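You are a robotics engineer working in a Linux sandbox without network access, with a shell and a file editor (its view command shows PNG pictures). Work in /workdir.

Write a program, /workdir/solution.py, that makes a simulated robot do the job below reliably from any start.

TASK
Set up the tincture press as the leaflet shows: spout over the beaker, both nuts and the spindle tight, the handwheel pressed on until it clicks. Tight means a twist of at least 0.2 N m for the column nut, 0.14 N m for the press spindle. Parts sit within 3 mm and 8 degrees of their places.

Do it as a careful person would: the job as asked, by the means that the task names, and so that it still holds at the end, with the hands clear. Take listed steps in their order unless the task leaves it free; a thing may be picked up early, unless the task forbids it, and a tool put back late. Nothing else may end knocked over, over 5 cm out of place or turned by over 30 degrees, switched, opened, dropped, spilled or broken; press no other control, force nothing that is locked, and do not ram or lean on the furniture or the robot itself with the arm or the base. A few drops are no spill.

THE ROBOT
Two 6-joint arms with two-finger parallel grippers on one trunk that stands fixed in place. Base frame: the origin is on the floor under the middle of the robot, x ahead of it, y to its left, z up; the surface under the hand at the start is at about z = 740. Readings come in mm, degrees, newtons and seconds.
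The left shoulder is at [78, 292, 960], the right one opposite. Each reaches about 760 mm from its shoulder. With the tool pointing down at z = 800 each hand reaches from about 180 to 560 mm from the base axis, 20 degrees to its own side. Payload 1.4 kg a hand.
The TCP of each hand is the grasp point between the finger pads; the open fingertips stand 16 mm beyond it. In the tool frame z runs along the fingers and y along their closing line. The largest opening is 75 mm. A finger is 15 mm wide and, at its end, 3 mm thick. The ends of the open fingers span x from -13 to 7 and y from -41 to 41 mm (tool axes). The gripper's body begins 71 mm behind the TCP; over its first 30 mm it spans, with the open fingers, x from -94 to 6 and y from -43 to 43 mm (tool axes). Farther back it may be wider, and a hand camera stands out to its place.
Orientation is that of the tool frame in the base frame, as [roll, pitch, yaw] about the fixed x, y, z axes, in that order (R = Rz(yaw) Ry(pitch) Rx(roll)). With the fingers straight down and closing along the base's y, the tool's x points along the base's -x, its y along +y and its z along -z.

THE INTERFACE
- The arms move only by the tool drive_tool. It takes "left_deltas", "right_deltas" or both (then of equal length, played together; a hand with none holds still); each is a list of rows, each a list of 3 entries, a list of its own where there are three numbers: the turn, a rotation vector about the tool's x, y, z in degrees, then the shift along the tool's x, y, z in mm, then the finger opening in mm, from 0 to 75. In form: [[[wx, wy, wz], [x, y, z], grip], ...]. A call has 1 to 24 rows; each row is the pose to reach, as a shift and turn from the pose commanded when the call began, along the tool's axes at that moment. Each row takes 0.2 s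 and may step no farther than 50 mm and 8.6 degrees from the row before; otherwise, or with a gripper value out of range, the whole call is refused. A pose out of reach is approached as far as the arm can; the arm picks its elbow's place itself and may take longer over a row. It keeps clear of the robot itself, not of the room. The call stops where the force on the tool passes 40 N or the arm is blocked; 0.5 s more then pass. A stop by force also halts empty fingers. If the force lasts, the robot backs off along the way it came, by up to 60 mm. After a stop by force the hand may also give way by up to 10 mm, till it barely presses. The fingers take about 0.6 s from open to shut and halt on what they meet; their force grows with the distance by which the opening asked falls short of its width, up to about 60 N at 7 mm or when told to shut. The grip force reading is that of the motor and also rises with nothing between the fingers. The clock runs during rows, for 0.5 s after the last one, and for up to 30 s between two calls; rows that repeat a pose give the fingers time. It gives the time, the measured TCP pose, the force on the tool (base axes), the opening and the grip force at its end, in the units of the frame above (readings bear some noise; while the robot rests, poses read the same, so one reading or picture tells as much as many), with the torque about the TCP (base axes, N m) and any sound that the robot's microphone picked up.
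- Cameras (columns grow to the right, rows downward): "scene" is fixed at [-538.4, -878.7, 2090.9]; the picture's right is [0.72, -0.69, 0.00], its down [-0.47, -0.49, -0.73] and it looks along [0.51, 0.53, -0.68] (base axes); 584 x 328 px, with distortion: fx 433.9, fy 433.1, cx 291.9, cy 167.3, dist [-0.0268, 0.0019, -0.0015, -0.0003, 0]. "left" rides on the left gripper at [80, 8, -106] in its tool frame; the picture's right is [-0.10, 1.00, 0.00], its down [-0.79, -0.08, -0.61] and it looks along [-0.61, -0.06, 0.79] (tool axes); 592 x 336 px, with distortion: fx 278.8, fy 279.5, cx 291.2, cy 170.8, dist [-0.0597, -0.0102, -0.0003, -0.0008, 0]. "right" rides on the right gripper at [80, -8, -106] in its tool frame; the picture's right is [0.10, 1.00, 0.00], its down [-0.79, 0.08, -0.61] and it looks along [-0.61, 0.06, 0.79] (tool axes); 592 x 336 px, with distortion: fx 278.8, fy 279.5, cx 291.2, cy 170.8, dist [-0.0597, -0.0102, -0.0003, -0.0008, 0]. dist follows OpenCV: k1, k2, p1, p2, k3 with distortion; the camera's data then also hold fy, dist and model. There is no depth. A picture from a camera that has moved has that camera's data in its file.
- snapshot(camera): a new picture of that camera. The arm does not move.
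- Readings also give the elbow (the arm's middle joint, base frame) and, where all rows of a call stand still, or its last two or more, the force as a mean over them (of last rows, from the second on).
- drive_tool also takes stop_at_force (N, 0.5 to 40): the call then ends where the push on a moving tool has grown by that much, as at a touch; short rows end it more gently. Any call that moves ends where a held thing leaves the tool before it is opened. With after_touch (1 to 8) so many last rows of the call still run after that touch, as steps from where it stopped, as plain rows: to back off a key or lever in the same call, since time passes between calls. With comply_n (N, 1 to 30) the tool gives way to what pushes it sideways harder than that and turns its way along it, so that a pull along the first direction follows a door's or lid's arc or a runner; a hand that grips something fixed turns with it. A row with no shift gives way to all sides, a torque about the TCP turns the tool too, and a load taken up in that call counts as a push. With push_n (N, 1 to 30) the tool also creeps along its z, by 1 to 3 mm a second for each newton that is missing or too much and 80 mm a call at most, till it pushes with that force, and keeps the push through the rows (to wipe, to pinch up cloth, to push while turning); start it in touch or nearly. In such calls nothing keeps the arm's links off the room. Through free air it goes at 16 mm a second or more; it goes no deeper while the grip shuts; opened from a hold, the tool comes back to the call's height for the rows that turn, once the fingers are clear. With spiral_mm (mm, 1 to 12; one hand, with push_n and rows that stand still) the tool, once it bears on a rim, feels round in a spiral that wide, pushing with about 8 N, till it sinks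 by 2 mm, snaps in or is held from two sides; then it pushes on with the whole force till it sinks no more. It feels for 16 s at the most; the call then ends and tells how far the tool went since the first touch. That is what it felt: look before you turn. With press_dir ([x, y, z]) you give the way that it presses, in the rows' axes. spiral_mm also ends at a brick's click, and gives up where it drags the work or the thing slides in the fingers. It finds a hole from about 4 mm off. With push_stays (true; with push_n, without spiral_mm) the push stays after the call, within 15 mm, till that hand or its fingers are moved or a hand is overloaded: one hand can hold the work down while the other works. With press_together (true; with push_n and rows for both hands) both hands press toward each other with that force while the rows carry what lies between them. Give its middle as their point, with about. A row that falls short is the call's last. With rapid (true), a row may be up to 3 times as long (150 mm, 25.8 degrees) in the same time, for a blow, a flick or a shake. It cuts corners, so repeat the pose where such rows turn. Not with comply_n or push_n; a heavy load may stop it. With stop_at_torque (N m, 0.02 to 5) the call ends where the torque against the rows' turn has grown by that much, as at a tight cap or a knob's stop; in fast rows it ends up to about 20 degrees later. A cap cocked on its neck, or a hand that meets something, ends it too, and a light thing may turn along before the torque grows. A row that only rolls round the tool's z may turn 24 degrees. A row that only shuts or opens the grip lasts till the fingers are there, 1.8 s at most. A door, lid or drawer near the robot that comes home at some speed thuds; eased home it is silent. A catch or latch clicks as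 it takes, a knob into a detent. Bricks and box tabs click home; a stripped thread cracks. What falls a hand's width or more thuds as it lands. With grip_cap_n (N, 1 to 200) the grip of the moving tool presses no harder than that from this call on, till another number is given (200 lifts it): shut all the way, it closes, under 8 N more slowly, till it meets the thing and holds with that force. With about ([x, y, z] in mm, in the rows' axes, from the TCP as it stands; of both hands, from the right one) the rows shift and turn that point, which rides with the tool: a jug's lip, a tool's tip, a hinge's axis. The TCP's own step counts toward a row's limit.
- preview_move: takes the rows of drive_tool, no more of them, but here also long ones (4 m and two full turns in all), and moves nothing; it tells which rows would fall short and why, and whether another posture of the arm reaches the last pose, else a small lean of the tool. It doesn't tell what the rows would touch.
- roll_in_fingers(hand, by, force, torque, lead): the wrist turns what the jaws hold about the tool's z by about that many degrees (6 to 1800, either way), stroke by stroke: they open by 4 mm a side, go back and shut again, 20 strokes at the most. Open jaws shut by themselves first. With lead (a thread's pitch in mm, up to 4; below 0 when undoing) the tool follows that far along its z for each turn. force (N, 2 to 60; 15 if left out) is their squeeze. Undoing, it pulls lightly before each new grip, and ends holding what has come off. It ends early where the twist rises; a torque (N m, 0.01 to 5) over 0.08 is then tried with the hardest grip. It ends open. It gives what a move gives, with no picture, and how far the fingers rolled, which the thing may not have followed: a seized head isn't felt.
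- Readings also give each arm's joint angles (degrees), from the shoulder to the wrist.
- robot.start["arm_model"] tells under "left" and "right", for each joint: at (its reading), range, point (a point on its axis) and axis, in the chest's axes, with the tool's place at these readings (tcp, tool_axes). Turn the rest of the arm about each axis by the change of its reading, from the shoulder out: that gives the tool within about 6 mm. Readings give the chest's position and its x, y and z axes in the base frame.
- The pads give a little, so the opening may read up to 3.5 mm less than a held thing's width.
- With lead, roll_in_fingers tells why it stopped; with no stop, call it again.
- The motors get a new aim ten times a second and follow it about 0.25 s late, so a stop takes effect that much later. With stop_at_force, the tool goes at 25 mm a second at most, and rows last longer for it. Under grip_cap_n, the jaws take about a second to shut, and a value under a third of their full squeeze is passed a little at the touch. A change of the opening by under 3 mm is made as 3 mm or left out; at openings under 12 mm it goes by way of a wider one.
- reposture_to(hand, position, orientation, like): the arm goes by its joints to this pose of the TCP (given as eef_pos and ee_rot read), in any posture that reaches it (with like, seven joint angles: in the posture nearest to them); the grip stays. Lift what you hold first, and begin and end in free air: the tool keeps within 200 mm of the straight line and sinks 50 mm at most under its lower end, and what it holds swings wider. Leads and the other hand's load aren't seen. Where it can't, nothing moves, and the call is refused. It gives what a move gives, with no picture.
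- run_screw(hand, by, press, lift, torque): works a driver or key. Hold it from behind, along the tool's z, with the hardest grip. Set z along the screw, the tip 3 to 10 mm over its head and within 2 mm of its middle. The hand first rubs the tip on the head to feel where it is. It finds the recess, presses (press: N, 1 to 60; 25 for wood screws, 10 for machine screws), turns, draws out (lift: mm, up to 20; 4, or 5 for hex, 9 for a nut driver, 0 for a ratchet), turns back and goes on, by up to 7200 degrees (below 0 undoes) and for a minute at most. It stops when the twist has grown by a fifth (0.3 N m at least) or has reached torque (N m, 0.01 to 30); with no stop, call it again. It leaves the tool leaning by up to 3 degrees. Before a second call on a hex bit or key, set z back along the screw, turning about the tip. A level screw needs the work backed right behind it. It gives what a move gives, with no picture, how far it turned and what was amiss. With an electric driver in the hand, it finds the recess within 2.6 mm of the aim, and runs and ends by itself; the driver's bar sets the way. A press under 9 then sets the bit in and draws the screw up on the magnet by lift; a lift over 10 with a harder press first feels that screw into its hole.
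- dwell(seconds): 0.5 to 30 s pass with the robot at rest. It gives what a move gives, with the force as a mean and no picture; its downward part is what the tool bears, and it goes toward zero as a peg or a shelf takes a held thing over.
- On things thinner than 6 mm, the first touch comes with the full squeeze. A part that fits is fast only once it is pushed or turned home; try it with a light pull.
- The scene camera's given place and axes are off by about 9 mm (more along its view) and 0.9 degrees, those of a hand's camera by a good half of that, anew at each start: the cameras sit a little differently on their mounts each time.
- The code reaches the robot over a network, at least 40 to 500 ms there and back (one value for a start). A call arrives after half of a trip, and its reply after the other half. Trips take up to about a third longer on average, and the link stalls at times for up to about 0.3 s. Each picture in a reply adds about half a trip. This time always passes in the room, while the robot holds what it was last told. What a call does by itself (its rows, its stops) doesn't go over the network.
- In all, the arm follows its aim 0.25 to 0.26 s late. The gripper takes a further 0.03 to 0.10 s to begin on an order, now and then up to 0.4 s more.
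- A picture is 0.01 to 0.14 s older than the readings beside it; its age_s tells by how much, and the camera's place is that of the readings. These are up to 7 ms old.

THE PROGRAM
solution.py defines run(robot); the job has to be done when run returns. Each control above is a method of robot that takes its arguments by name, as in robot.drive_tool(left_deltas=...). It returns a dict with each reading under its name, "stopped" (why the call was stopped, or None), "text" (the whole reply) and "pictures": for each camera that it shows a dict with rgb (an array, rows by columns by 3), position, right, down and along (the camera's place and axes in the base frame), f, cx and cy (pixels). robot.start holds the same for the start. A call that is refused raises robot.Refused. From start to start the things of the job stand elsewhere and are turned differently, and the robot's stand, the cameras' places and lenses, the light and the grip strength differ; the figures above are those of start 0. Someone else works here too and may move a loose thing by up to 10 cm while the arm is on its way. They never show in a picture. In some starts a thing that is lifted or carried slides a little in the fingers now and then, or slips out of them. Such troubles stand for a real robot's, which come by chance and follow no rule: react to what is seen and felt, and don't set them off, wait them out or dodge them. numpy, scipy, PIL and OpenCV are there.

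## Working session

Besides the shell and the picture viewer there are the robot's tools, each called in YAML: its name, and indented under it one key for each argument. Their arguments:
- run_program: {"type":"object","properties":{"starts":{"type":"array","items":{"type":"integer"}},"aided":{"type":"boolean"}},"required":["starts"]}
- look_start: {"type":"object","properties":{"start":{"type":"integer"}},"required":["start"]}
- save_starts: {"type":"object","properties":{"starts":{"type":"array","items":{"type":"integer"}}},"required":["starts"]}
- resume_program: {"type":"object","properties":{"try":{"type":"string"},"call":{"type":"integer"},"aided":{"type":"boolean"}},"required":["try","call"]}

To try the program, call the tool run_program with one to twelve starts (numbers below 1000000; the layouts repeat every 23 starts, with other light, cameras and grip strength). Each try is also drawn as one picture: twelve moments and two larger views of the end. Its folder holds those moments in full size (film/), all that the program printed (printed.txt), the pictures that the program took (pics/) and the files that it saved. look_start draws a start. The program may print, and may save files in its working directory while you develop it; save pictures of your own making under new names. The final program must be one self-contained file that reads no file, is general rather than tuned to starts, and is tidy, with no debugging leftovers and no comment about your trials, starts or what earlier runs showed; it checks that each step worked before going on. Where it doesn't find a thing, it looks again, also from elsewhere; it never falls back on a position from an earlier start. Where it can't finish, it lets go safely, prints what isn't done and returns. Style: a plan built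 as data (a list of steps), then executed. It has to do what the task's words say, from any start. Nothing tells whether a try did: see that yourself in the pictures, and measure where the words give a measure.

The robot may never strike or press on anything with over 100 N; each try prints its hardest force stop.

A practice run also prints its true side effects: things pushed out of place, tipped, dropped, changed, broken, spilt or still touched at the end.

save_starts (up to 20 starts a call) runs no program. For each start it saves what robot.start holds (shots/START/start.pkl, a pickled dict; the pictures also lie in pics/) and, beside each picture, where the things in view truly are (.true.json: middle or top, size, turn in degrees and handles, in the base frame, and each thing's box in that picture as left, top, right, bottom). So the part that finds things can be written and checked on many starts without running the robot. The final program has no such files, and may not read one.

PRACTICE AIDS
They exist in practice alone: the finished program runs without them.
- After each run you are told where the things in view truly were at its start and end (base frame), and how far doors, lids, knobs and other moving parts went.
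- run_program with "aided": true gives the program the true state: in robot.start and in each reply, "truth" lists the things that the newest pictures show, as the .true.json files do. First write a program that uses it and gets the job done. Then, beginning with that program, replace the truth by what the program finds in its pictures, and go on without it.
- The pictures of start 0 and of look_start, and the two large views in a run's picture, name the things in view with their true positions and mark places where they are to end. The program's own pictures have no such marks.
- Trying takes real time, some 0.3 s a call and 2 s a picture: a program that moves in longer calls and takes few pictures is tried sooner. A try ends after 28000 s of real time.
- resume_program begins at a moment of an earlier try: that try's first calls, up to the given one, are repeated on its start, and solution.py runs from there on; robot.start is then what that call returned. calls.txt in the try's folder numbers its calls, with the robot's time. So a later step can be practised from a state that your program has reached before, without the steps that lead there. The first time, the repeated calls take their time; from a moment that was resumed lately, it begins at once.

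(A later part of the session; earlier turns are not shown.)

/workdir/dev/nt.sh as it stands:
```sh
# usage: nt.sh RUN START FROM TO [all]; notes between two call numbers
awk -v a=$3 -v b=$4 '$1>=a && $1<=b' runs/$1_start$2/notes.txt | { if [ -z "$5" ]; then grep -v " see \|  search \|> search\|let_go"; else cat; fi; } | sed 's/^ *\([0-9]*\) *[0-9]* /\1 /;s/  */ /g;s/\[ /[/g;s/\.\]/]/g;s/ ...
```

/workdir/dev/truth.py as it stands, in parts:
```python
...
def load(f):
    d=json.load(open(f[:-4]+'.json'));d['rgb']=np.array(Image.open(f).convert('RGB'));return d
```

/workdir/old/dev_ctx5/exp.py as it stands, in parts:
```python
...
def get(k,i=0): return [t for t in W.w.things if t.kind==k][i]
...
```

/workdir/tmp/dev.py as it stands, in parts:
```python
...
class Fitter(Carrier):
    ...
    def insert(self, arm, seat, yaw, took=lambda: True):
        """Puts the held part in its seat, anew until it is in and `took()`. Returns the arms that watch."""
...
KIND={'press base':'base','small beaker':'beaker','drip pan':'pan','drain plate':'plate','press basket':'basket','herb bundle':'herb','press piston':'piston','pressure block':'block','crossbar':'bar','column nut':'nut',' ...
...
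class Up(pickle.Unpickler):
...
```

```bash
cd /workdir; C=150 sh dev/nt.sh 025 46 0 300 | grep -v "^[0-9]* examine" | head -90;  C=150 sh dev/nt.sh 025 46 201 262 all | head -50
```

```text
0 STEP 0 find the parts
0 survey
17 > survey [([0.2, 0.4, -0.3, 0.4, 0.4, -2.2]), ([-0.9, -0.4, -0 , 0 , -1.5, 0.2])] block s0.88 e[2 1 0] z12 t0/0; plate s0.96 e[1 -1 0] z5 t0/0; her
17 DONE 0 g
17 STEP 1 draw the base near
17 > plan_haul -
17 DONE 1 place_base
17 STEP 2 stand the beaker in the brass ring
17 take beaker .
21 > confirm True beaker s0.65 e[1 0 0] z20 t0/0
21 grasp R beaker [0 0 0]p180 [-4 0 34]p0
29 > grasp True local[-1.9 -0.1 32.5] open39.3 pitch1 beaker s0.56 e[1 -1 1] z66 t1/1
29 set_down R  .
36 take beaker .
40 > confirm True beaker s0.61 e[2 -2 0] z20 t0/0
40 grasp L beaker [0 0 0]p180 [-4 0 35]p5
48 > grasp True local[-1.8 0.6 31.6] open39.3 pitch4 beaker s0.62 e[1 0 2] z64 t1/1
48 insert L beaker 270.0
62 > touch_down rel[-0.2 0.2 1.5] tilt1.1 yaw-90 beaker s0.48 e[3 0 -1] z42 t1/1
65 > ease_down True rel[0.1 -0 0.6] tilt0.3 yaw-90 beaker s0.57 e[3 1 0] z40 t0/1 lag[0 0.7 0.8 -0.6 -0.1 -0 ]
65 > insert reach448 pitch5
70 > stack rel[-0.3 -0.4 0.4] tilt0.5 yaw-90 beaker s0.61 e[3 0 0] z40 t1/0
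70 DONE 2 beaker
70 STEP 3 set the drip pan in the steel ring, its spout over the beaker
70 take pan .
73 > confirm True pan s0.84 e[3 0 0] z11 t0/0 y-0
73 grasp L pan [0 0 0]p180 [-24 -29 23]p0
81 > grasp True local[-7.3 -36.1 22 ] open3.8 pitch1 pan s0.60 e[2 1 -1] z56 t2/1 y-1
81 set_down L  .
88 take pan .
90 > confirm True pan s0.76 e[3 2 0] z11 t0/0 y0
90 grasp L pan [0 0 0]p180 [-4 38 24]p30
97 > grasp True local[7.5 36.7 24.9] open3.1 pitch29 pan s0.80 e[2 2 2] z51 t1/2 y-0
97 insert L pan 0
109 > touch_down rel[0 0.9 0.9] tilt1.0 yaw-2 pan s0.92 e[2 0 1] z73 t1/1 y1
112 > ease_down True rel[0.4 0.8 0.6] tilt0.8 yaw-2 pan s0.95 e[2 1 1] z73 t1/0 y-0 lag[0.2 0.7 0.8 0.1 1 0.7]
112 > insert reach380 pitch30
117 > stack rel[-0.3 0.5 0.1] tilt0.3 yaw1 pan s0.82 e[2 0 0] z73 t0/0 y2
117 DONE 3 pan
117 STEP 4 lay the drain plate on the pan's pin
117 take plate .
120 > confirm True plate s0.71 e[0 -3 0] z5 t0/0
120 grasp L plate [0 0 0]p180 [0 0 21]p20
128 > grasp True local[-5.8 0.6 22.6] open51.2 pitch21 plate s0.70 e[-2 -2 2] z51 t1/1
128 set_down L  .
136 take plate .
138 > confirm True plate s0.76 e[2 2 0] z5 t0/0
138 grasp L plate [0 -0 0]p180 [-3 0 20]p5
146 > grasp True local[-1.5 0.6 19.9] open51.7 pitch4 plate s0.51 e[2 3 0] z52 t2/1
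146 insert L plate 277.5
159 > touch_down rel[-0.3 1 2.3] tilt0.5 yaw-83 plate s0.71 e[2 -1 -2] z75 t1/2
162 > ease_down True rel[-0.3 0 -1.4] tilt0.1 yaw-82 plate s0.56 e[2 0 -2] z71 t0/2 lag[-0.1 0.5 0.6 -0.1 0 -0 ]
162 > insert reach380 pitch7
167 > stack rel[-0.2 -0.9 -1.1] tilt0.4 yaw-82 plate s0.62 e[2 0 -1] z70 t0/0
167 DONE 4 plate
167 STEP 5 stand the basket round the plate
167 take basket .
170 > confirm True basket s0.49 e[2 3 0] z35 t0/0
170 grasp L basket [0 0 0]p180 [-4 0 61]p0
177 > grasp True local[-2.7 0.7 60.1] open57.5 pitch1 basket s0.91 e[3 2 1] z83 t2/1
177 insert L basket 270.0
190 > touch_down rel[-0 -0.3 12.4] tilt0.1 yaw-90 basket s0.88 e[2 0 1] z111 t0/2
196 > ease_down True rel[-0.4 2.6 0.5] tilt0.7 yaw-90 basket s0.87 e[1 0 0] z100 t1/0 lag[-0 0.8 0.6 -0.7 -0.2 -0 ]
196 > insert reach379 pitch6
201 > stack rel[-0.2 1.2 -0.1] tilt0.1 yaw-90 basket s0.86 e[2 0 -1] z100 t0/0
201 DONE 5 basket
201 STEP 6 put the herb bundle in the basket
201 take herb .
201 free_up herb
201 put_aside piston .
201 take piston .
204 > confirm True piston s0.74 e[1 1 0] z15 t0/0
204 grasp L piston [0 0 -0]p180 [-2 0 32]p5
212 > grasp True local[-7.9 0.2 32.3] open21.0 pitch5 piston s0.65 e[1 1 1] z64 t2/0
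212 set_down L  .
220 free_up herb
220 draw_near herb
220 > plan_haul haul c3.5 L pt[0 0 48] pitch30 to[221 251] way[]
223 > confirm True herb s0.42 e[-4 4 0] z24 t0/0
223 drag L herb [0 0 48] [205 247 806]p30 [221 251 788]
268 > drag herb s0.00 e[15 4 0] z24 t0/90 at[264 251 764] yaw-0
271 > confirm False herb s0.29 e[1 13 0] z24 t0/90
275 > confirm False herb s0.25 e[1 14 0] z24 t0/90
201 see r l base s0.82 e[2 0 1] z102 t0/0 y0 plate s0.12 e[3 0 -1] z70 t0/0
201 > stack rel[-0.2 1.2 -0.1] tilt0.1 yaw-90 basket s0.86 e[2 0 -1] z100 t0/0
201 DONE 5 basket
201 STEP 6 put the herb bundle in the basket
201 take herb .
201 free_up herb
201 put_aside piston .
201 take piston .
204 see l
204 search piston (.) .
204 > search True piston s0.74 e[1 1 0] z15 t0/0
204 > confirm True piston s0.74 e[1 1 0] z15 t0/0
204 grasp L piston [0 0 -0]p180 [-2 0 32]p5
206 see l piston s0.79 e[1 1 0] z15 t0/0
209 see l piston s0.67 e[1 1 0] z15 t0/0
212 see l piston s0.65 e[1 1 1] z64 t2/0
212 > grasp True local[-7.9 0.2 32.3] open21.0 pitch5 piston s0.65 e[1 1 1] z64 t2/0
212 set_down L  .
215 see l piston s0.82 e[1 2 1] z46 t1/1
217 let_go L
220 see l piston s0.78 e[1 3 0] z15 t0/0
220 free_up herb
220 draw_near herb
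220 > plan_haul haul c3.5 L pt[0 0 48] pitch30 to[221 251] way[]
223 see l
223 search herb (.) .
223 > search True herb s0.42 e[-4 4 0] z24 t0/0
223 > confirm True herb s0.42 e[-4 4 0] z24 t0/0
223 drag L herb [0 0 48] [205 247 806]p30 [221 251 788]
225 see l herb s0.38 e[-4 4 0] z24 t0/0
227 see l herb s0.39 e[-4 4 0] z24 t0/0
230 see l herb s0.23 e[18 4 -3] z27 t0/82
233 see l herb s0.24 e[15 4 0] z24 t0/90
233 search herb (.) .
233 examine [246 241.6 764 ] 279.7
237 see l
237 examine [290 400 750] 279.7
239 see l
239 examine [470 200 750] 279.7
241 see l
241 examine [290 0 750] 279.7
243 see l
243 examine [470 400 750] 279.7
245 see l
245 examine [470 0 750] 279.7
247 see l
247 examine [650 200 750] 279.7
249 see l
249 examine [650 400 750] 279.7
251 see l
```

```bash
cd /workdir; grep -h "> survey" runs/025_start63/notes.txt | cut -c1-900; C=150 sh dev/nt.sh 025 63 140 425 | grep -v "^[0-9]* examine" | head -90; grep -n "basket" runs/025_start63/notes.txt | head -12 | cut -c1-150
```

```text
  26   69 > survey [([ 1. , -0.6, -0.6,  0.8,  1. , -1.9]), ([ 0.3,  2.2, -3. ,  4.7,  1.9, -1.5])] block s0.00 e[ 0 -3  0] z12 t0/0; plate s0.00 e[-4 -3  0] z5 t0/0; herb s0.00 e[ 0 -3  0] z24 t0/0; wheel s0.93 e[-6 -5  0] z9 t0/0; piston s0.00 e[ 0 -3  0] z15 t0/0; base s0.00 e[-1 -6  1] z102 t0/0 y-1; rest s0.88 e[-6 -8  0] z17 t0/0; pan s0.00 e[ 1 -7  0] z11 t0/0 y-3; bar s0.00 e[-4 -7  0] z11 t0/0; basket s0.00 e[ 0 -4  0] z35 t0/0; nut s0.90 e[-6 -4  0] z7 t0/0; nut s0.00 e[-6 -9  0] z7 t0/0; beaker s0.21 e[-5 -7  0] z20 t0/0; spindle s0.47 e[-6 -7  0] z11 t84/83
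145 > touch_down rel[-1.9 -1.9 4.2] tilt8.4 yaw-90 beaker s0.64 e[-3 -7 0] z44 t8/1
148 > ease_down True rel[-1.2 -0 2.1] tilt2.9 yaw-90 beaker s0.70 e[-2 -7 -1] z43 t3/9 lag[0.2 1.3 0.7 -0.8 -0.6 0.6]
148 > insert reach454 pitch9
156 SETBACK the beaker sits askew ['stack', 'inspect']
156 recover
158 take beaker .
161 > confirm True beaker s0.83 e[-2 -6 0] z42 t10/7
161 grasp L beaker [0 0 0]p180 [-4 0 35]p5
173 > grasp True local[-2.9 1 32.5] open39.0 pitch6 beaker s0.89 e[-1 -4 2] z87 t7/8
173 insert L beaker 270.0
195 > touch_down rel[0.7 -0.3 3.5] tilt2.9 yaw-90 beaker s0.83 e[-3 -6 -1] z44 t3/0
198 > ease_down True rel[-1 -2.5 0.3] tilt1.9 yaw-90 beaker s0.67 e[-3 -6 0] z40 t2/1 lag[0.3 1.1 0.6 -0.5 0.4 0.6]
198 > insert reach454 pitch0
203 > stack rel[-0.7 -0.5 0.9] tilt0.5 yaw-90 beaker s0.97 e[-2 -5 1] z40 t0/0
203 DONE 2 beaker
203 STEP 3 set the drip pan in the steel ring, its spout over the beaker
203 take pan .
207 > confirm True pan s0.78 e[0 -5 0] z11 t0/0 y-1
207 grasp L pan [0 -0 0]p180 [4 38 24]p30
217 > grasp True local[5.4 -35.4 25.5] open3.6 pitch30 pan s0.69 e[3 -6 1] z43 t2/2 y-1
217 set_down L  .
224 take pan .
226 > confirm True pan s0.85 e[0 -7 0] z11 t0/0 y-4
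226 grasp L pan [0 0 0]p180 [4 38 24]p30
234 > grasp True local[5.4 -35.1 24.8] open3.7 pitch29 pan s0.86 e[2 -6 0] z47 t1/1 y-2
234 insert L pan 0
253 > touch_down rel[-1.4 -0.6 3.2] tilt0.3 yaw-0 pan s0.93 e[0 -6 1] z76 t0/1 y-2
256 > ease_down True rel[0.7 -0.6 0.1] tilt0.1 yaw-2 pan s0.95 e[0 -6 -1] z74 t0/1 y-3 lag[-0 1.1 0.4 1.1 0.9 -0.1]
256 > insert reach464 pitch29
261 > stack rel[-0.1 -0 0.3] tilt0.5 yaw-1 pan s0.85 e[-1 -5 1] z73 t1/0 y-2
261 DONE 3 pan
261 STEP 4 lay the drain plate on the pan's pin
261 take plate .
264 > confirm True plate s0.70 e[-5 -4 0] z5 t0/0
264 grasp L plate [0 -0 0]p180 [-3 0 20]p5
273 > grasp True local[0.2 0.9 21.2] open51.1 pitch5 plate s0.63 e[-4 -4 1] z46 t3/1
273 insert L plate 82.5
294 > touch_down rel[-0.3 0 1.2] tilt0.7 yaw82 plate s0.81 e[0 -4 0] z73 t1/3
297 > ease_down True rel[-0.3 0.1 -1.3] tilt0.8 yaw83 plate s0.82 e[-1 -5 -1] z71 t1/2 lag[-0.1 0.3 1.5 -0.7 0.3 -0.1]
297 > insert reach462 pitch8
305 > stack rel[-0 -0 0] tilt0.0 yaw83 plate s0.86 e[-4 54 -65] z136 t0/11
305 DONE 4 plate
305 STEP 5 stand the basket round the plate
305 take basket .
332 > confirm False basket s0.49 e[2 -4 0] z35 t0/0
360 > confirm False basket s0.44 e[0 -5 0] z35 t0/0
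398 SETBACK the basket is nowhere to be seen ['stack', 'fetch', 'take', 'reach_for', 'confirm']
398 recover
400 take basket .
11:  26   69 > survey [([ 1. , -0.6, -0.6,  0.8,  1. , -1.9]), ([ 0.3,  2.2, -3. ,  4.7,  1.9, -1.5])] block s0.00 e[ 0 -3  0] z12 t0/0; plate s0.00 e
193: 305  639 STEP 5 stand the basket round the plate
194: 305  639  take basket .
196: 307  645    search basket (.) .
221: 332  690    > search True basket s0.49 e[ 2 -4  0] z35 t0/0
222: 332  690   > confirm False basket s0.49 e[ 2 -4  0] z35 t0/0
224: 335  698    search basket (.) .
249: 360  741    > search True basket s0.44 e[ 0 -5  0] z35 t0/0
250: 360  741   > confirm False basket s0.44 e[ 0 -5  0] z35 t0/0
252: 363  749    search basket (.) .
287: 398  814    > search False basket s0.00 e[ 3 -5  0] z35 t0/0
288: 398  814 SETBACK the basket is nowhere to be seen ['stack', 'fetch', 'take', 'reach_for', 'confirm']
```

```bash
cd /workdir; C=170 sh dev/nt.sh 025 63 273 310 all; python dev/ld.py 025_start63 297:plate 302:plate 305:plate 307 2>&1 | tail -3; python dev/ld.py 025_start63 297:plate 302:plate 305:plate
```

```text
273 see l plate s0.63 e[-4 -4 1] z46 t3/1
273 > grasp True local[0.2 0.9 21.2] open51.1 pitch5 plate s0.63 e[-4 -4 1] z46 t3/1
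273 insert L plate 82.5
277 see l r base s0.82 e[-1 -5 1] z102 t0/0 y-1 pan s0.73 e[-1 -5 1] z73 t1/0 y-1 plate s0.86 e[0 -4 -1] z105 t1/3
280 see l r base s0.82 e[-1 -5 1] z102 t0/0 y-1 pan s0.81 e[-1 -5 1] z73 t1/0 y-1 plate s0.71 e[-1 -5 -1] z84 t0/3
285 see l r base s0.84 e[-1 -5 1] z102 t0/0 y-1 pan s0.74 e[-1 -5 1] z73 t1/0 y-1 plate s0.78 e[-1 -5 -1] z87 t1/4
288 see l r base s0.87 e[-1 -5 1] z102 t0/0 y-1 pan s0.77 e[-1 -5 1] z73 t1/0 y-1 plate s0.71 e[-1 -5 0] z86 t1/4
291 see l r base s0.83 e[-1 -5 1] z102 t0/0 y-1 pan s0.79 e[-1 -5 1] z73 t1/0 y-1 plate s0.72 e[0 -5 -1] z85 t1/3
294 see l r base s0.84 e[-1 -5 1] z102 t0/0 y-1 pan s0.83 e[-1 -5 1] z73 t1/0 y-1 plate s0.81 e[0 -4 0] z73 t1/3
294 > touch_down rel[-0.3 0 1.2] tilt0.7 yaw82 plate s0.81 e[0 -4 0] z73 t1/3
297 see l r base s0.82 e[-1 -5 1] z102 t0/0 y-1 pan s0.74 e[-1 -5 1] z73 t1/0 y-1 plate s0.82 e[-1 -5 -1] z71 t1/2
297 > ease_down True rel[-0.3 0.1 -1.3] tilt0.8 yaw83 plate s0.82 e[-1 -5 -1] z71 t1/2 lag[-0.1 0.3 1.5 -0.7 0.3 -0.1]
297 > insert reach462 pitch8
298 let_go L
302 see r l base s0.81 e[-2 -5 1] z102 t0/0 y-1 pan s0.28 e[4 -7 -15] z89 t1/2 y-0
302 examine [489 131.2 815.9] 210 base pan
305 see l base s0.56 e[-2 -5 1] z102 t0/0 y-1 pan s0.08 e[0 46 -63] z137 t1/11 y43
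305 > stack rel[-0 -0 0] tilt0.0 yaw83 plate s0.86 e[-4 54 -65] z136 t0/11
305 DONE 4 plate
305 STEP 5 stand the basket round the plate
305 take basket .
307 see l
307 search basket (.) .
307 examine [551.1 396.1 775 ] 294.7
309 see l
309 examine [470 400 750] 294.7
    return _nx.concatenate(arrs, 1, dtype=dtype, casting=casting)
           ~~~~~~~~~~~~~~~^^^^^^^^^^^^^^^^^^^^^^^^^^^^^^^^^^^^^^^
ValueError: all the input array dimensions except for the concatenation axis must match exactly, but along dimension 0, the array at index 0 has size 420 and the array at index 1 has size 336
```

View /workdir/tmp/a.png

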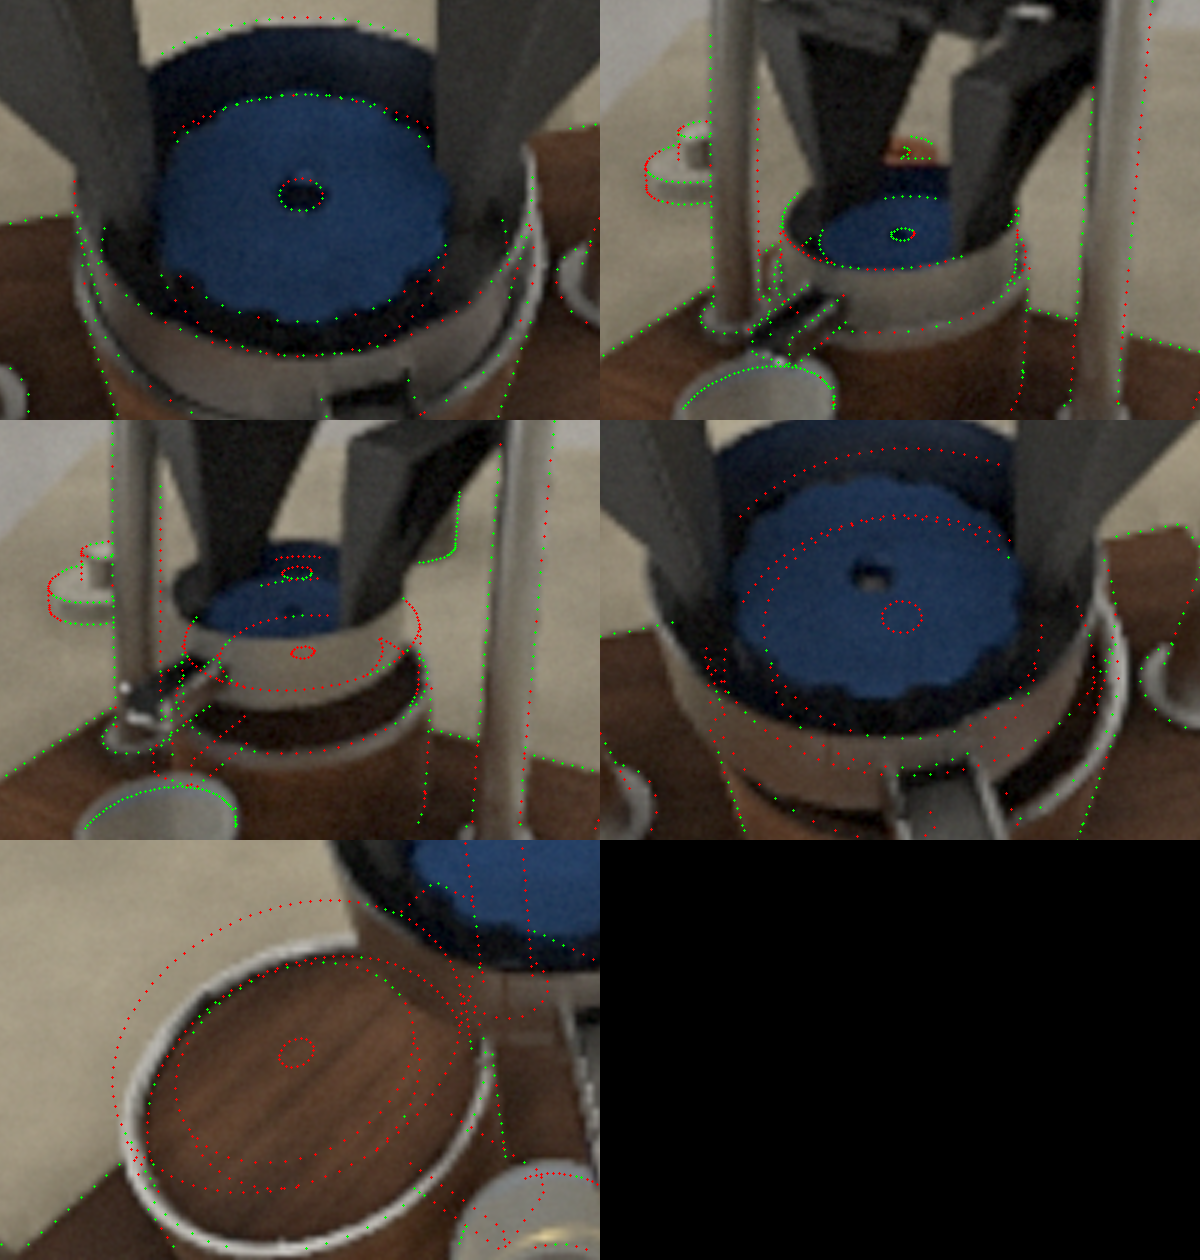

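```bash
cd /workdir; C=190 sh dev/nt.sh 025 65 255 420 | grep -v "^[0-9]* examine" | head -50;  C=190 sh dev/nt.sh 025 65 268 306 all | grep see
```

```text
255 > grasp True local[44.8 0.7 33 ] open57.8 pitch58 basket s0.68 e[-10 6 2] z62 t1/2
255 set_down L  .
262 take basket .
265 > confirm True basket s0.71 e[-7 2 0] z35 t0/0
265 grasp R basket [0 -0 0]p180 [-5 0 62]p20
273 > grasp True local[14.1 0.3 58.9] open57.8 pitch18 basket s0.76 e[-8 1 1] z74 t2/1
273 insert R basket 195.0
293 > touch_down rel[4.8 -1.5 9.9] tilt2.3 yaw-165 basket s0.68 e[-9 2 -11] z123 t2/6
299 > ease_down False rel[4 2.5 9.1] tilt8.9 yaw-165 basket s0.56 e[-8 3 -8] z120 t9/10 lag[0 1.7 0.3 1.8 0.4 -0.3]
303 SETBACK the basket has turned too far in the fingers ['stack', 'insert', 'touch_down']
303 recover
306 set_down R  .
314 take basket .
316 > confirm True basket s0.77 e[-7 0 0] z35 t0/0
316 grasp R basket [-0 0 0]p180 [-5 0 62]p25
324 > grasp True local[25.4 0 60.4] open57.0 pitch24 basket s0.89 e[-6 -1 1] z73 t4/2
324 insert R basket 195.0
343 > touch_down rel[-0.2 3.3 17 ] tilt1.7 yaw-165 basket s0.42 e[-10 -1 10] z110 t2/2
346 > ease_down True rel[-0.7 5.1 0.7] tilt1.5 yaw-165 basket s0.62 e[-9 -2 -1] z105 t2/2 lag[0.1 2 1 0.3 -0.3 0.1]
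346 > insert reach472 pitch25
351 > stack rel[1.1 1.2 1 ] tilt0.4 yaw-165 basket s0.88 e[-10 2 -1] z105 t0/0
351 DONE 5 basket
351 STEP 6 put the herb bundle in the basket
351 take herb .
354 > confirm True herb s0.61 e[-11 9 0] z24 t0/0
354 grasp L herb [0 0 -0]p180 [-6 0 45]p35
364 > grasp True local[17.7 0.8 40.2] open48.3 pitch33 herb s0.66 e[-10 10 1] z61 t1/1
364 set_down L  .
371 take herb .
374 > confirm True herb s0.52 e[-8 2 0] z24 t0/0
374 grasp R herb [0 -0 -0]p180 [-5 0 45]p20
382 > grasp True local[9.2 0.1 42.7] open48.2 pitch18 herb s0.72 e[-8 0 1] z61 t2/2
382 insert R herb 187.5
399 > touch_down rel[1.1 0.8 58.9] tilt0.3 yaw-173 herb s0.74 e[-9 2 -3] z165 t0/1
405 > ease_down True rel[1.8 -0.7 36.7] tilt0.4 yaw-173 herb s0.71 e[-10 2 -2] z142 t0/1 lag[-0.1 0.5 -0.2 -0.1 -0.1 -0 ]
405 > insert reach471 pitch21
410 > stack rel[-0.8 -0.9 -0.4] tilt0.1 yaw-173 herb s0.85 e[-10 2 -1] z104 t0/0
410 DONE 6 herb
410 STEP 7 put the piston in the basket
410 take piston .
413 > confirm True piston s0.57 e[-9 3 0] z15 t0/0
413 grasp L piston [0 0 0]p180 [-6 0 32]p25
270 see r basket s0.65 e[-7 2 0] z35 t0/0
273 see r basket s0.76 e[-8 1 1] z74 t2/1
278 see r l base s0.30 e[-25 -15 1] z102 t0/0 y14 plate s0.65 e[-13 4 -3] z75 t0/0 basket s0.74 e[-10 4 -3] z126 t1/1
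281 see r l base s0.40 e[-25 -15 1] z102 t0/0 y14 plate s0.58 e[-13 4 -3] z75 t0/2 basket s0.55 e[-7 -1 -6] z122 t1/6
284 see r l base s0.28 e[-25 -15 1] z102 t0/0 y14 plate s0.66 e[-13 4 -3] z75 t0/1 basket s0.66 e[-7 -1 -6] z122 t1/6
287 see r l base s0.36 e[-25 -15 1] z102 t0/0 y14 plate s0.62 e[-13 4 -3] z75 t0/2 basket s0.63 e[-10 3 -10] z123 t1/6
290 see r l base s0.28 e[-25 -15 1] z102 t0/0 y14 plate s0.72 e[-12 4 -2] z75 t0/1 basket s0.69 e[-5 2 -6] z125 t1/5
293 see r l base s0.33 e[-25 -15 1] z102 t0/0 y14 plate s0.58 e[-12 4 -2] z75 t0/2 basket s0.68 e[-9 2 -11] z123 t2/6
296 see r l base s0.34 e[-25 -15 1] z102 t0/0 y14 plate s0.65 e[-12 3 -2] z75 t0/4 basket s0.61 e[-10 5 -13] z121 t3/12
299 see r l base s0.33 e[-25 -15 1] z102 t0/0 y14 plate s0.54 e[-11 4 -1] z75 t0/0 basket s0.56 e[-5 4 -6] z120 t2/10
303 see r l base s0.43 e[-25 -16 1] z102 t0/0 y13 plate s0.32 e[-11 3 -1] z75 t0/0 basket s0.55 e[-8 5 -7] z132 t2/1
```

```bash
cd /workdir; C=170 sh dev/nt.sh 025 67 95 330 | grep -v "^[0-9]* examine\|DONE" | head -90; grep -h "> survey" runs/025_start67/notes.txt | grep -o "piston[^;]*"; sed -n 130,181p src/b_shapes.py
```

```text
96 > confirm True pan s0.79 e[5 0 0] z11 t0/0 y0
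96 grasp L pan [0 0 -0]p180 [4 38 24]p30
103 # drive_tool stopped in row 6 (left hand): the held thing left the tool; the commanded pose is now the measured one
103 SETBACK stopped in row 6 (left hand): the held thing left the tool; the commanded pose is now the measured one ['stack', 'fetch', 'take', 'reach_for', 'grasp', 'glide
103 recover
108 take pan .
111 > confirm True pan s0.74 e[6 1 0] z11 t0/0 y-0
111 grasp L pan [-0 -0 0]p180 [4 38 24]p30
119 > grasp True local[4.8 -35.7 24.8] open3.7 pitch29 pan s0.63 e[6 1 -1] z47 t1/0 y0
119 set_down L  .
126 take pan .
128 > confirm True pan s0.67 e[6 1 0] z11 t0/0 y2
128 grasp L pan [0 0 0]p180 [-37 7 24]p10
136 > grasp True local[-11.1 -36 24.4] open5.5 pitch10 pan s0.61 e[7 1 -1] z55 t2/2 y-1
136 insert L pan 0
140 SETBACK something holds the arm back ['stack', 'insert', 'watch', 'reaches', 'travel', 'run', 'drive']
140 recover
142 set_down L  .
151 take pan .
153 > confirm True pan s0.71 e[6 1 0] z11 t0/0 y2
153 grasp L pan [-0 0 0]p180 [-37 7 24]p10
163 > grasp True local[-11.2 -36.2 24.9] open5.4 pitch10 pan s0.60 e[8 1 -2] z45 t4/3 y3
163 insert L pan 0
164 # drive_tool heard: thud | stopped in row 6 (left hand): the held thing left the tool; the commanded pose is now the measured one
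164 SETBACK stopped in row 6 (left hand): the held thing left the tool; the commanded pose is now the measured one ['stack', 'insert', 'travel', 'run', 'drive']
164 recover
169 take pan .
172 > confirm True pan s0.90 e[4 1 0] z11 t0/0 y-1
172 grasp L pan [0 0 0]p180 [-23 30 24]p20
180 > grasp True local[0.5 -36.8 23.9] open3.9 pitch20 pan s0.76 e[5 0 1] z55 t0/0 y-1
180 set_down L  .
187 take pan .
189 > confirm True pan s0.61 e[6 2 0] z11 t0/0 y1
189 grasp L pan [0 -0 0]p180 [-37 7 24]p10
197 > grasp True local[-10.2 -34.9 24.4] open5.6 pitch10 pan s0.47 e[7 0 1] z52 t2/3 y-0
197 insert L pan 0
214 > touch_down rel[-0.6 -0 4.9] tilt0.3 yaw-0 pan s0.84 e[5 1 1] z77 t0/1 y1
217 > ease_down True rel[-0.5 0.3 1.6] tilt0.1 yaw-0 pan s0.75 e[5 1 1] z74 t0/0 y0 lag[-0.1 1.2 0.7 0.2 0.8 -0.1]
217 > insert reach495 pitch8
222 > stack rel[-0.3 0.5 1 ] tilt0.4 yaw-0 pan s0.85 e[5 1 1] z73 t0/0 y0
222 STEP 4 lay the drain plate on the pan's pin
222 take plate .
225 > confirm True plate s0.61 e[7 0 0] z5 t0/0
225 grasp L plate [-0 0 0]p180 [-4 0 21]p20
234 > grasp True local[2.3 -0.2 21.8] open51.6 pitch19 plate s0.63 e[7 1 0] z48 t3/1
234 insert L plate 277.5
258 > touch_down rel[-0.5 -0.2 2 ] tilt0.6 yaw-83 plate s0.57 e[6 0 -1] z74 t1/2
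261 > ease_down True rel[-0.6 0.1 -1.9] tilt1.2 yaw-83 plate s0.58 e[6 0 -1] z70 t1/0 lag[0.2 0.6 0.8 0.2 1.1 0.4]
261 > insert reach494 pitch21
266 > stack rel[-0.1 -0.2 -1.8] tilt0.2 yaw-83 plate s0.65 e[6 1 -1] z70 t0/0
266 STEP 5 stand the basket round the plate
266 take basket .
269 > confirm True basket s0.72 e[6 0 0] z35 t0/0
269 grasp L basket [0 0 0]p180 [-5 0 62]p20
279 > grasp True local[15.1 -0.1 58.8] open57.2 pitch18 basket s0.96 e[6 -1 0] z74 t2/2
279 insert L basket 345.0
292 > touch_down rel[-1.3 1.1 2.9] tilt0.8 yaw-15 basket s0.70 e[6 1 0] z102 t1/0
295 > ease_down True rel[-2.1 1.2 0.5] tilt1.4 yaw-15 basket s0.72 e[6 1 0] z100 t1/0 lag[0.1 1.1 0.7 0.4 0.2 0 ]
295 > insert reach492 pitch19
300 > stack rel[-0.6 0.6 0.4] tilt0.3 yaw-15 basket s0.79 e[6 1 0] z100 t0/0
300 STEP 6 put the herb bundle in the basket
300 take herb .
303 > confirm True herb s0.76 e[8 -1 0] z24 t0/0
303 grasp L herb [0 -0 0]p180 [-6 0 45]p40
311 > grasp True local[21.9 -0 37.7] open48.3 pitch39 herb s0.65 e[9 -1 1] z64 t1/1
311 insert L herb 270.0
321 > touch_down rel[-1.8 1.7 52.8] tilt1.5 yaw-90 herb s0.70 e[6 0 0] z152 t2/1
324 > ease_down True rel[0.3 -0.3 34.9] tilt0.1 yaw-90 herb s0.84 e[5 -1 0] z134 t0/0 lag[-0 -0.2 0.5 -0.2 -0 0 ]
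324 > insert reach494 pitch41
329 > stack rel[0.4 -0.9 -0.5] tilt0.1 yaw-90 herb s0.88 e[5 0 0] z99 t0/0
329 STEP 7 put the piston in the basket
329 take piston .
piston s0.83 e[4 0 0] z15 t0/0
        self.skin = np.vstack([points for solid in self.solids for points in solid.skin()])

    def outline(self, eye):
        """Points on the edges as seen from `eye`, their directions, and their looks."""
        found = [(p, d, np.full(len(p), piece.look)) for piece in self.pieces for p, d in piece.edges(eye, self.step)]
        return tuple(np.concatenate(column) for column in zip(*found))

    def hides(self, eye, points):
        rays = eye - points
        rays[np.abs(rays) < 1e-6] = 1e-6
        near = 1 / norm(rays)
        return np.any([solid.hides(points, rays, near) for solid in self.solids], axis=0)

    def distance(self, points):
        return np.min([solid.distance(points) for solid in self.solids], axis=0)


PEDESTAL = (0.0, 22.0)
BEAKER_RING = (0.0, -45.5)
COLUMNS = ((72.0, 22.0), (-72.0, 22.0))
BOARD_TOP, PEDESTAL_TOP, COLUMN_TOP, STUD_TOP = 18.0, 64.0, 178.5, 205.0
SPOUT = Shape(Box((-7, -62, 5), (7, -38, 6.5), False), Line((-6.3, -61.8, 5.7), (6.3, -61.8, 5.7), WIRE),
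              *[line for x in (-6.3, 6.3) for line in (
                  Line((x, -38, 13.8), (x, -61.8, 13.8), WIRE), Line((x, -61.8, 13.8), (x, -61.8, 5), WIRE),
                  Line((1.1 * x, -38, 5), (1.1 * x, -61.8, 5)))], step=2.0)

SHAPES = {
    "base": Shape(Box((-100, -78, 0), (100, 78, BOARD_TOP)), Drum(42, BOARD_TOP, PEDESTAL_TOP, "bs", PEDESTAL),
                  Ring(40.5, 65.6, PEDESTAL, WIRE), Ring(23.1, 19.9, BEAKER_RING, WIRE),
                  *[piece for at in COLUMNS for piece in (
                      Drum(12.4, BOARD_TOP, 23.7, "t", at), Drum(7.7, 26, COLUMN_TOP, "ts", at),
                      Drum(3.9, COLUMN_TOP, STUD_TOP, "ts", at))], step=4.0),
    "beaker": Shape(Drum(20, 0, 39.6, "bs", hollow=True), Ring(19.9, 33.8, look=STRIPE), step=2.5),
    "pan": Shape(Drum(38, 0, 22, "s", hollow=True), Ring(38, 0, near_half=True), Ring(36.7, 1.6),
                 Ring(37.4, 21.6, look=WIRE), *SPOUT.pieces, step=2.5),
    "plate": Shape(Drum(26.3, 0.3, 10, "tb"), Ring(3.8, 9.7)),
    "basket": Shape(Drum(29, 0, 70, "bs", hollow=True), Ring(28.4, 70, look=WIRE)),
    "herb": Shape(Drum(23.9, 6, 42, "s"), Drum(19.5, 0, 48), Ring(23.9, 6, near_half=True),
                  Ring(24.3, 24, look=WIRE, near_half=True)),
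    "piston": Shape(Drum(26.4, 0, 12), Drum(10.8, 12, 29.5, "ts")),
    "block": Shape(Drum(22, 0, 24), Ring(7.6, 24)),
    "bar": Shape(Box((-88, -15, 0), (88, 15, 17.8)), Drum(13.8, 17.8, 22, "tb"), Ring(8.2, 22),
                 Ring(4.3, 17.8, (72, 0)), Ring(4.3, 17.8, (-72, 0))),
    "nut": Shape(Drum(13.9, 4, 14), Drum(8.5, 0, 4, ""), Ring(4.0, 14), step=2.0),
    "spindle": Shape(Drum(5.7, 0, 23.4, "bs"), Drum(6.3, 23.4, 60.7, "s"), Drum(12.8, 60.7, 74.3),
                     Drum(3.9, 74.3, 85.2, "ts"), step=2.0),
    "wheel": Shape(Drum(28.5, 5.8, 18), Drum(12, 0, 5.8, "")),
    "rest": Shape(Box((-32, -32, 0), (32, 32, 34)), Ring(7, 34)),
}


# By which angles a part may be turned over where it lies. The first is how it should lie, the others follow a fall.
```

```bash
cd /workdir; grep " base s" runs/025_start65/notes.txt | awk '$1<280' | sed 's/^ *\([0-9]*\) *[0-9]* /\1 /;s/  */ /g;s/\[ /[/g' | cut -c1-150 | awk 'NR%2==1' | head -40; C=170 sh dev/nt.sh 025 67 329 345 all; python dev/ld.py 025_start67 332 334
```

```text
17 > survey [([-0.1, 2.9, -3.9, 5.4, 0.5, -0.2]), ([-0.3, 1. , -1.9, 2.7, 0.7, 1.7])] block s0.84 e[-6 -1 0] z12 t0/0; plate s0.90 e[-6 0 0] z5 t0/0; 
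65 see r l base s0.83 e[-6 -3 1] z102 t0/0 y0
71 see r l base s0.75 e[-6 -4 1] z102 t0/0 y-1
79 see r base s0.91 e[-8 -8 1] z102 t0/0 y-1
82 see l base s0.78 e[-6 -5 1] z102 t0/0 y-0
92 see r l base s0.82 e[-6 -4 1] z102 t0/0 y-0
95 > drag base s0.91 e[-8 -8 1] z102 t0/0 y-0 at[503. -126. 843.] yaw-177
115 see r l base s0.76 e[-6 -2 1] z102 t0/0 y0 beaker s0.96 e[-6 -1 1] z46 t1/1
121 see r l base s0.78 e[-6 -2 1] z102 t0/0 y0 beaker s0.95 e[-6 -1 1] z48 t1/1
127 see r l base s0.79 e[-6 -2 1] z102 t0/0 y0 beaker s0.92 e[-6 -1 0] z43 t0/0
135 see l r base s0.81 e[-6 -2 1] z102 t0/0 y0
174 see r l base s0.70 e[-6 -1 1] z102 t0/0 y1 pan s0.76 e[-5 -1 -1] z82 t0/1 y3
180 see r l base s0.74 e[-6 -1 1] z102 t0/0 y1 pan s0.74 e[-5 -1 0] z85 t1/1 y1
186 see r l base s0.72 e[-6 -1 1] z102 t0/0 y1 pan s0.75 e[-5 -1 0] z74 t0/1 y2
214 see r l base s0.70 e[-7 -1 1] z102 t0/0 y0 pan s0.65 e[-6 -1 1] z73 t0/0 y1 plate s0.72 e[-6 -1 0] z110 t1/3
220 see r l base s0.78 e[-7 -1 1] z102 t0/0 y0 pan s0.74 e[-6 -1 1] z73 t1/0 y1 plate s0.83 e[-6 0 0] z81 t0/2
226 see r l base s0.82 e[-7 -1 1] z102 t0/0 y0 pan s0.69 e[-6 -1 1] z73 t1/0 y1 plate s0.72 e[-7 -1 0] z77 t0/2
234 see l r base s0.73 e[-7 -1 1] z102 t0/0 y0 pan s0.26 e[3 8 -14] z88 t1/2 y-0
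278 see r l base s0.30 e[-25 -15 1] z102 t0/0 y14 plate s0.65 e[-13 4 -3] z75 t0/0 basket s0.74 e[-10 4 -3] z126 t1/1
329 see r l base s0.80 e[6 1 1] z102 t0/0 y-0 basket s0.68 e[6 2 0] z100 t0/0
329 > stack rel[0.4 -0.9 -0.5] tilt0.1 yaw-90 herb s0.88 e[5 0 0] z99 t0/0
329 DONE 6 herb
329 STEP 7 put the piston in the basket
329 take piston .
333 see l
333 search piston (.) .
333 examine [468.3 192.9 754.7] 278.2
335 see l
335 examine [290 200 750] 278.2
337 see l
337 examine [747 161.8 754.8] 278.2
339 see l
339 examine [650 200 750] 278.2
341 see l
341 examine [470 0 750] 278.2
343 see l
343 examine [470 400 750] 278.2
345 see l
345 examine [290 0 750] 278.2Traceback (most recent call last):
  File "/workdir/dev/ld.py", line 53, in <module>
    n,_,k=a.partition(':');w=state(run,int(n))
                             ~~~~~^^^^^^^^^^^^
  File "/workdir/dev/ld.py", line 16, in state
    u=Up(open(f'{folder(run)}/'+(f's{n:04d}.pkl' if isinstance(n,int) else n+'.pkl'),'rb'));u.link=None;d=u.load();w=d['w'];w.truth=d['truth'];w.room.arms={a.side:a for a in w.arms};w.seats={}
         ~~~~^^^^^^^^^^^^^^^^^^^^^^^^^^^^^^^^^^^^^^^^^^^^^^^^^^^^^^^^^^^^^^^^^^^^^^^^^^^^^
FileNotFoundError: [Errno 2] No such file or directory: '/workdir/runs/025_start67/s0332.pkl'
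```

View /workdir/runs/025_start67/film.png

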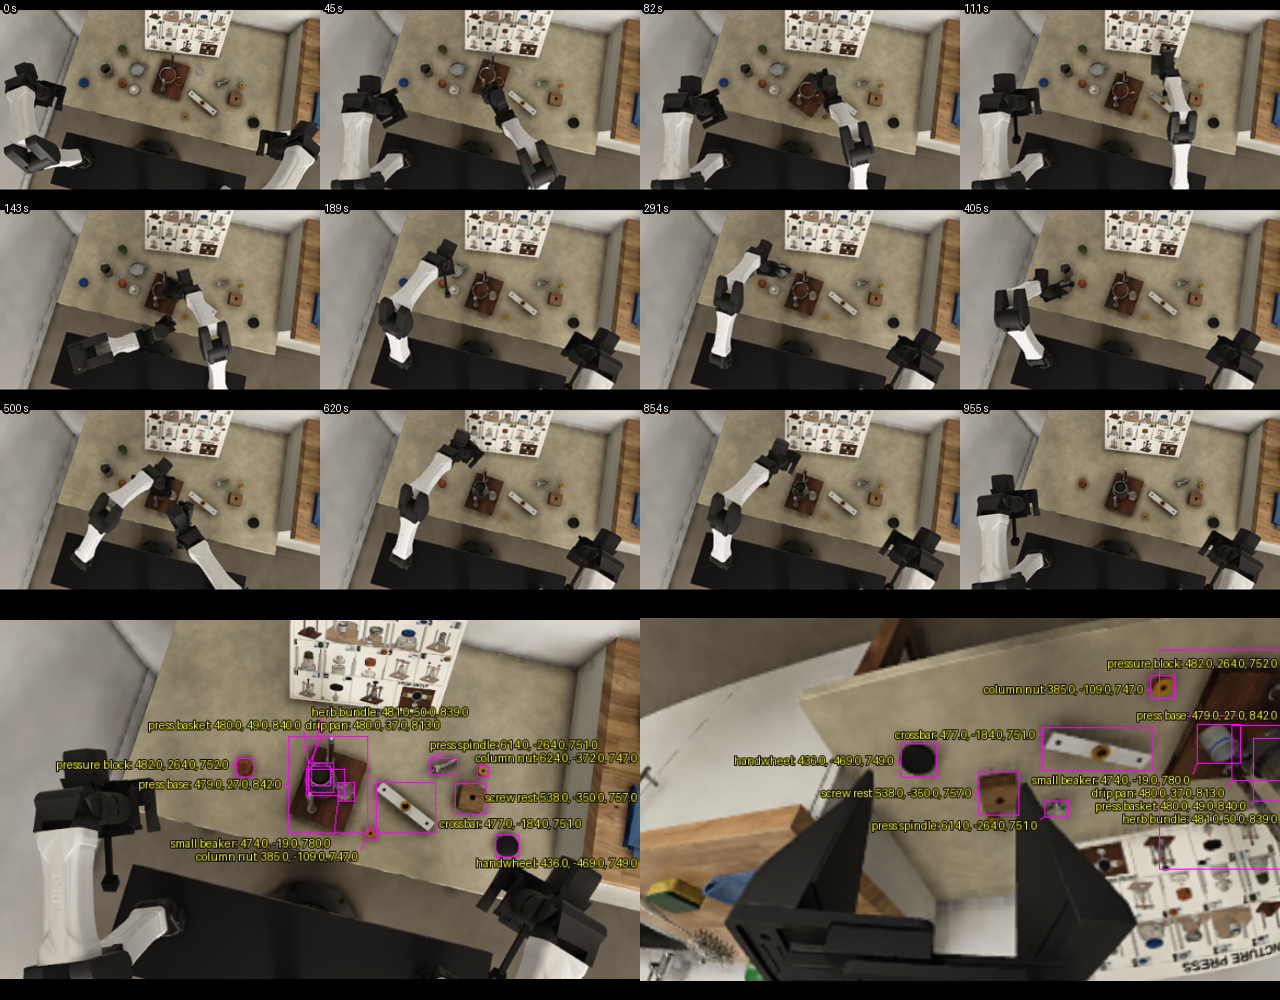

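```bash
cd /workdir; grep "#" runs/025_start67/notes.txt | cut -c1-140 | head -20; cat > tmp/t60.py <<'EOF'
import sys;sys.path.insert(0,'/workdir/dev')
from ld import *
run,kind=sys.argv[1:3];last=None
for f in sorted(glob.glob(f'/workdir/runs/{run}/s[0-9]*.pkl')):
    u=Up(open(f,'rb'));u.link=None;d=u.load()
    tr=[(tuple(x['centre']),x['tilt'],x['yaw']) for x in d['truth'] if KIND.get(x['name'])==kind]
    if tr and tr!=last:print(d['n'],tr);last=tr
    if tr:seen=d['n']
print('last seen',seen)
EOF
python tmp/t60.py 025_start67 piston; python tmp/t60.py 025_start65 base;  C=190 sh dev/nt.sh 025 65 228 250 all
```

```text
 103  180    # drive_tool stopped in row 6 (left hand): the held thing left the tool; the commanded pose is now the measured one
 164  307   # drive_tool heard: thud | stopped in row 6 (left hand): the held thing left the tool; the commanded pose is now the measured on
21 [((464.0, 193.0, 755.0), 0, 1.0)]
168 [((-59.0, 210.0, 61.0), 0, 67.0)]
last seen 526
21 [((614.0, -143.0, 842.0), 0, 174.0)]
65 [((594.0, -136.0, 842.0), 0, 175.0)]
68 [((562.0, -126.0, 843.0), 0, 179.0)]
71 [((529.0, -119.0, 842.0), 0, -178.0)]
87 [((511.0, -118.0, 842.0), 0, -177.0)]
237 [((529.0, -104.0, 842.0), 0, 169.0)]
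303 [((529.0, -103.0, 842.0), 0, 170.0)]
505 [((518.0, -114.0, 842.0), 0, 177.0)]
508 [((507.0, -129.0, 842.0), 0, -174.0)]
561 [((506.0, -129.0, 842.0), 0, -174.0)]
748 [((506.0, -130.0, 842.0), 0, -174.0)]
843 [((506.0, -129.0, 842.0), 0, -174.0)]
1105 [((506.0, -130.0, 842.0), 0, -175.0)]
last seen 1278
229 see r l base s0.75 e[-7 -1 1] z102 t0/0 y0 pan s0.76 e[-6 -1 1] z73 t1/0 y1 plate s0.72 e[-6 0 0] z70 t1/1
229 > ease_down True rel[0.5 0.2 -0.7] tilt0.7 yaw-98 plate s0.72 e[-6 0 0] z70 t1/1 lag[-0.1 1.2 -0 1 0.9 -0.1]
229 > insert reach472 pitch32
230 let_go R
234 see l r base s0.73 e[-7 -1 1] z102 t0/0 y0 pan s0.26 e[3 8 -14] z88 t1/2 y-0
234 examine [507.8 -139.2 819.4] 210 base pan
237 see r base s0.37 e[-25 -15 1] z102 t0/0 y14 pan s0.62 e[-19 7 -4] z78 t1/0 y31
237 > stack rel[-0.6 0.2 0.2] tilt0.2 yaw-97 plate s0.73 e[-12 5 -4] z75 t0/0
237 DONE 4 plate
237 STEP 5 stand the basket round the plate
237 take basket .
240 see l
240 search basket (.) .
240 > search True basket s0.57 e[-7 7 0] z35 t0/0
240 > confirm True basket s0.57 e[-7 7 0] z35 t0/0
240 grasp L basket [0 0 0]p180 [-6 0 59]p60
242 see l basket s0.63 e[-7 8 0] z35 t0/0
247 see l basket s0.66 e[-8 8 0] z35 t0/0
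250 see l basket s0.58 e[-9 8 0] z35 t0/0
```

```bash
cd /workdir; cat tmp/t50.py; for x in "67 136 141" "49 922 931" "50 920 930"; do set -- $x; C=150 sh dev/nt.sh 025 $1 $2 $3 all; awk -v a=$2 -v b=$3 '$1>=a && $1<=b' runs/025_start$1/calls.txt | cut -c1-200; done
```

```text
import sys;sys.path.insert(0,'/workdir/dev')
from rp import *
run=sys.argv[1]
for n in map(int,sys.argv[2:]):
    w=state(run,last(run,n))
    for a in w.arms:
        print(n,a.side,'j',a.joints.round(1),'aim-j',(a.aim+a.sag-a.joints).round(1),'off',a.offset.round(1),'tcp',a.pose[:3,3].round(),'open',a.opening)
        names=['table','room','body']+[t.kind for t in w.things if not isinstance(t.parent,Arm)]
        g=w.room.clearances(a.side,a.stance.true_joints()[None],a.opening)[0]
        P,R=arm_balls(a.side,a.stance.true_joints(),a.opening);O,S=arm_balls(a.other.side,a.other.stance.true_joints(),a.other.opening)
        print('    ',{m:round(float(x)) for m,x in zip(names,g) if x<35},'oth',int((norm(P[:,None]-O)-R[:,None]-S).min()))
    print('base',w.base.position.round(),round(yaw_of(w.base.pose)))
136 see l pan s0.61 e[7 1 -1] z55 t2/2 y-1
136 > grasp True local[-11.1 -36 24.4] open5.5 pitch10 pan s0.61 e[7 1 -1] z55 t2/2 y-1
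136 insert L pan 0
140 SETBACK something holds the arm back ['stack', 'insert', 'watch', 'reaches', 'travel', 'run', 'drive']
140 recover
136 254.6 s snapshot
137 259.1 s drive_tool
138 263.6 s drive_tool
139 267.2 s drive_tool
140 267.9 s reposture_to
141 268.9 s drive_tool
924 > stroke 110/112 T[-0.07, 0.09, 0.31] rel[0.4 -0.3 -0.8] tilt0.3 yaw-42 spindle s0.62 e[4 -7 0] z206 t0/0
926 see r base s0.77 e[3 -7 1] z102 t0/0 y-0 spindle s0.63 e[4 -7 0] z206 t0/0
927 DONE 13 spindle
927 STEP 14 press the handwheel on until it clicks
927 take wheel .
929 SETBACK something holds the arm back ['press_on', 'stack', 'fetch', 'take', 'reach_for', 'travel', 'run', 'drive']
929 recover
931 take wheel .
922 1957.3 s drive_tool
923 1963.0 s drive_tool
924 1964.4 s drive_tool
925 1968.2 s drive_tool
926 1968.3 s snapshot
927 1970.1 s drive_tool
928 1976.5 s drive_tool
929 1977.2 s reposture_to
930 1978.2 s drive_tool
931 1979.2 s drive_tool
923 see r spindle s0.59 e[-2 1 0] z11 t84/83
926 see r spindle s0.75 e[1 -1 -2] z56 t85/84
926 > grasp True local[62.9 -1.3 23.2] open25.1 pitch9 spindle s0.75 e[1 -1 -2] z56 t85/84
926 insert R spindle 150.0 .
928 SETBACK something holds the arm back ['screw_on', 'start_thread', 'insert', 'travel', 'run', 'drive']
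928 recover
920 1970.7 s drive_tool
921 1974.1 s drive_tool
922 1977.5 s drive_tool
923 1977.6 s snapshot
924 1979.6 s drive_tool
925 1981.4 s drive_tool
926 1981.6 s snapshot
927 1997.5 s drive_tool
928 1998.3 s reposture_to
929 1999.4 s drive_tool
930 2000.4 s drive_tool
```

```bash
cd /workdir; cat dev/rp.py; ls runs/025_start49 | grep -v pkl; ls runs/025_start49/pics | tail -3
```

```text
# replay planning from a saved state with a perfectly tracking robot; prints clearances along the rows
import sys;sys.path.insert(0,'/workdir/dev')
from ld import *
def last(run,n):return max(int(f[-8:-4]) for f in glob.glob(f'/workdir/runs/{run}/s[0-9]*.pkl') if int(f[-8:-4])<=n)
class Done(Exception):pass
def fake(w,every=3):
    def drive(moves,free=False,**k):
        for a,(rows,grips) in moves.items():
            print(' drive',a.side,len(rows),'other',a.other.joints.round());names=['table','room','body']+[t.kind for t in w.things if not isinstance(t.parent,Arm)]
            for q in rows[::every]+rows[-1:]:
                q=q+a.offset;g=w.room.clearances(a.side,q[None],a.opening)[0];P,R=arm_balls(a.side,q,a.opening);d=BODY.distance(P)-R;k=8+d[8:].argmin()
                O,S=arm_balls(a.other.side,a.other.stance.true_joints(),a.other.opening);ap=(norm(P[:,None]-O)-R[:,None]-S).min()
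                print('  ',(q-a.offset).round().astype(int),'tcp',forward(a.side,q)[:3,3].round().astype(int),'body',P[k].round().astype(int),int(R[k]),int(d[k]),'oth',int(ap),{m:round(float(x)) for m,x in zip(names,g) if x<25})
            old=a.stance;a.aim=rows[-1];a.stance=Stance(a,rows[-1],a.opening);w.belief.follow(old,a.stance)
    def look(self):raise Done()
    g=Arm.run.__globals__;g['drive']=drive;Arm.look=look
def tr(f,*a):
    try:f(*a)
    except Done:pass
calls.txt
film
film.png
notes.txt
pics
printed.txt
solution.py
995_right.png
997_right.json
997_right.png
```

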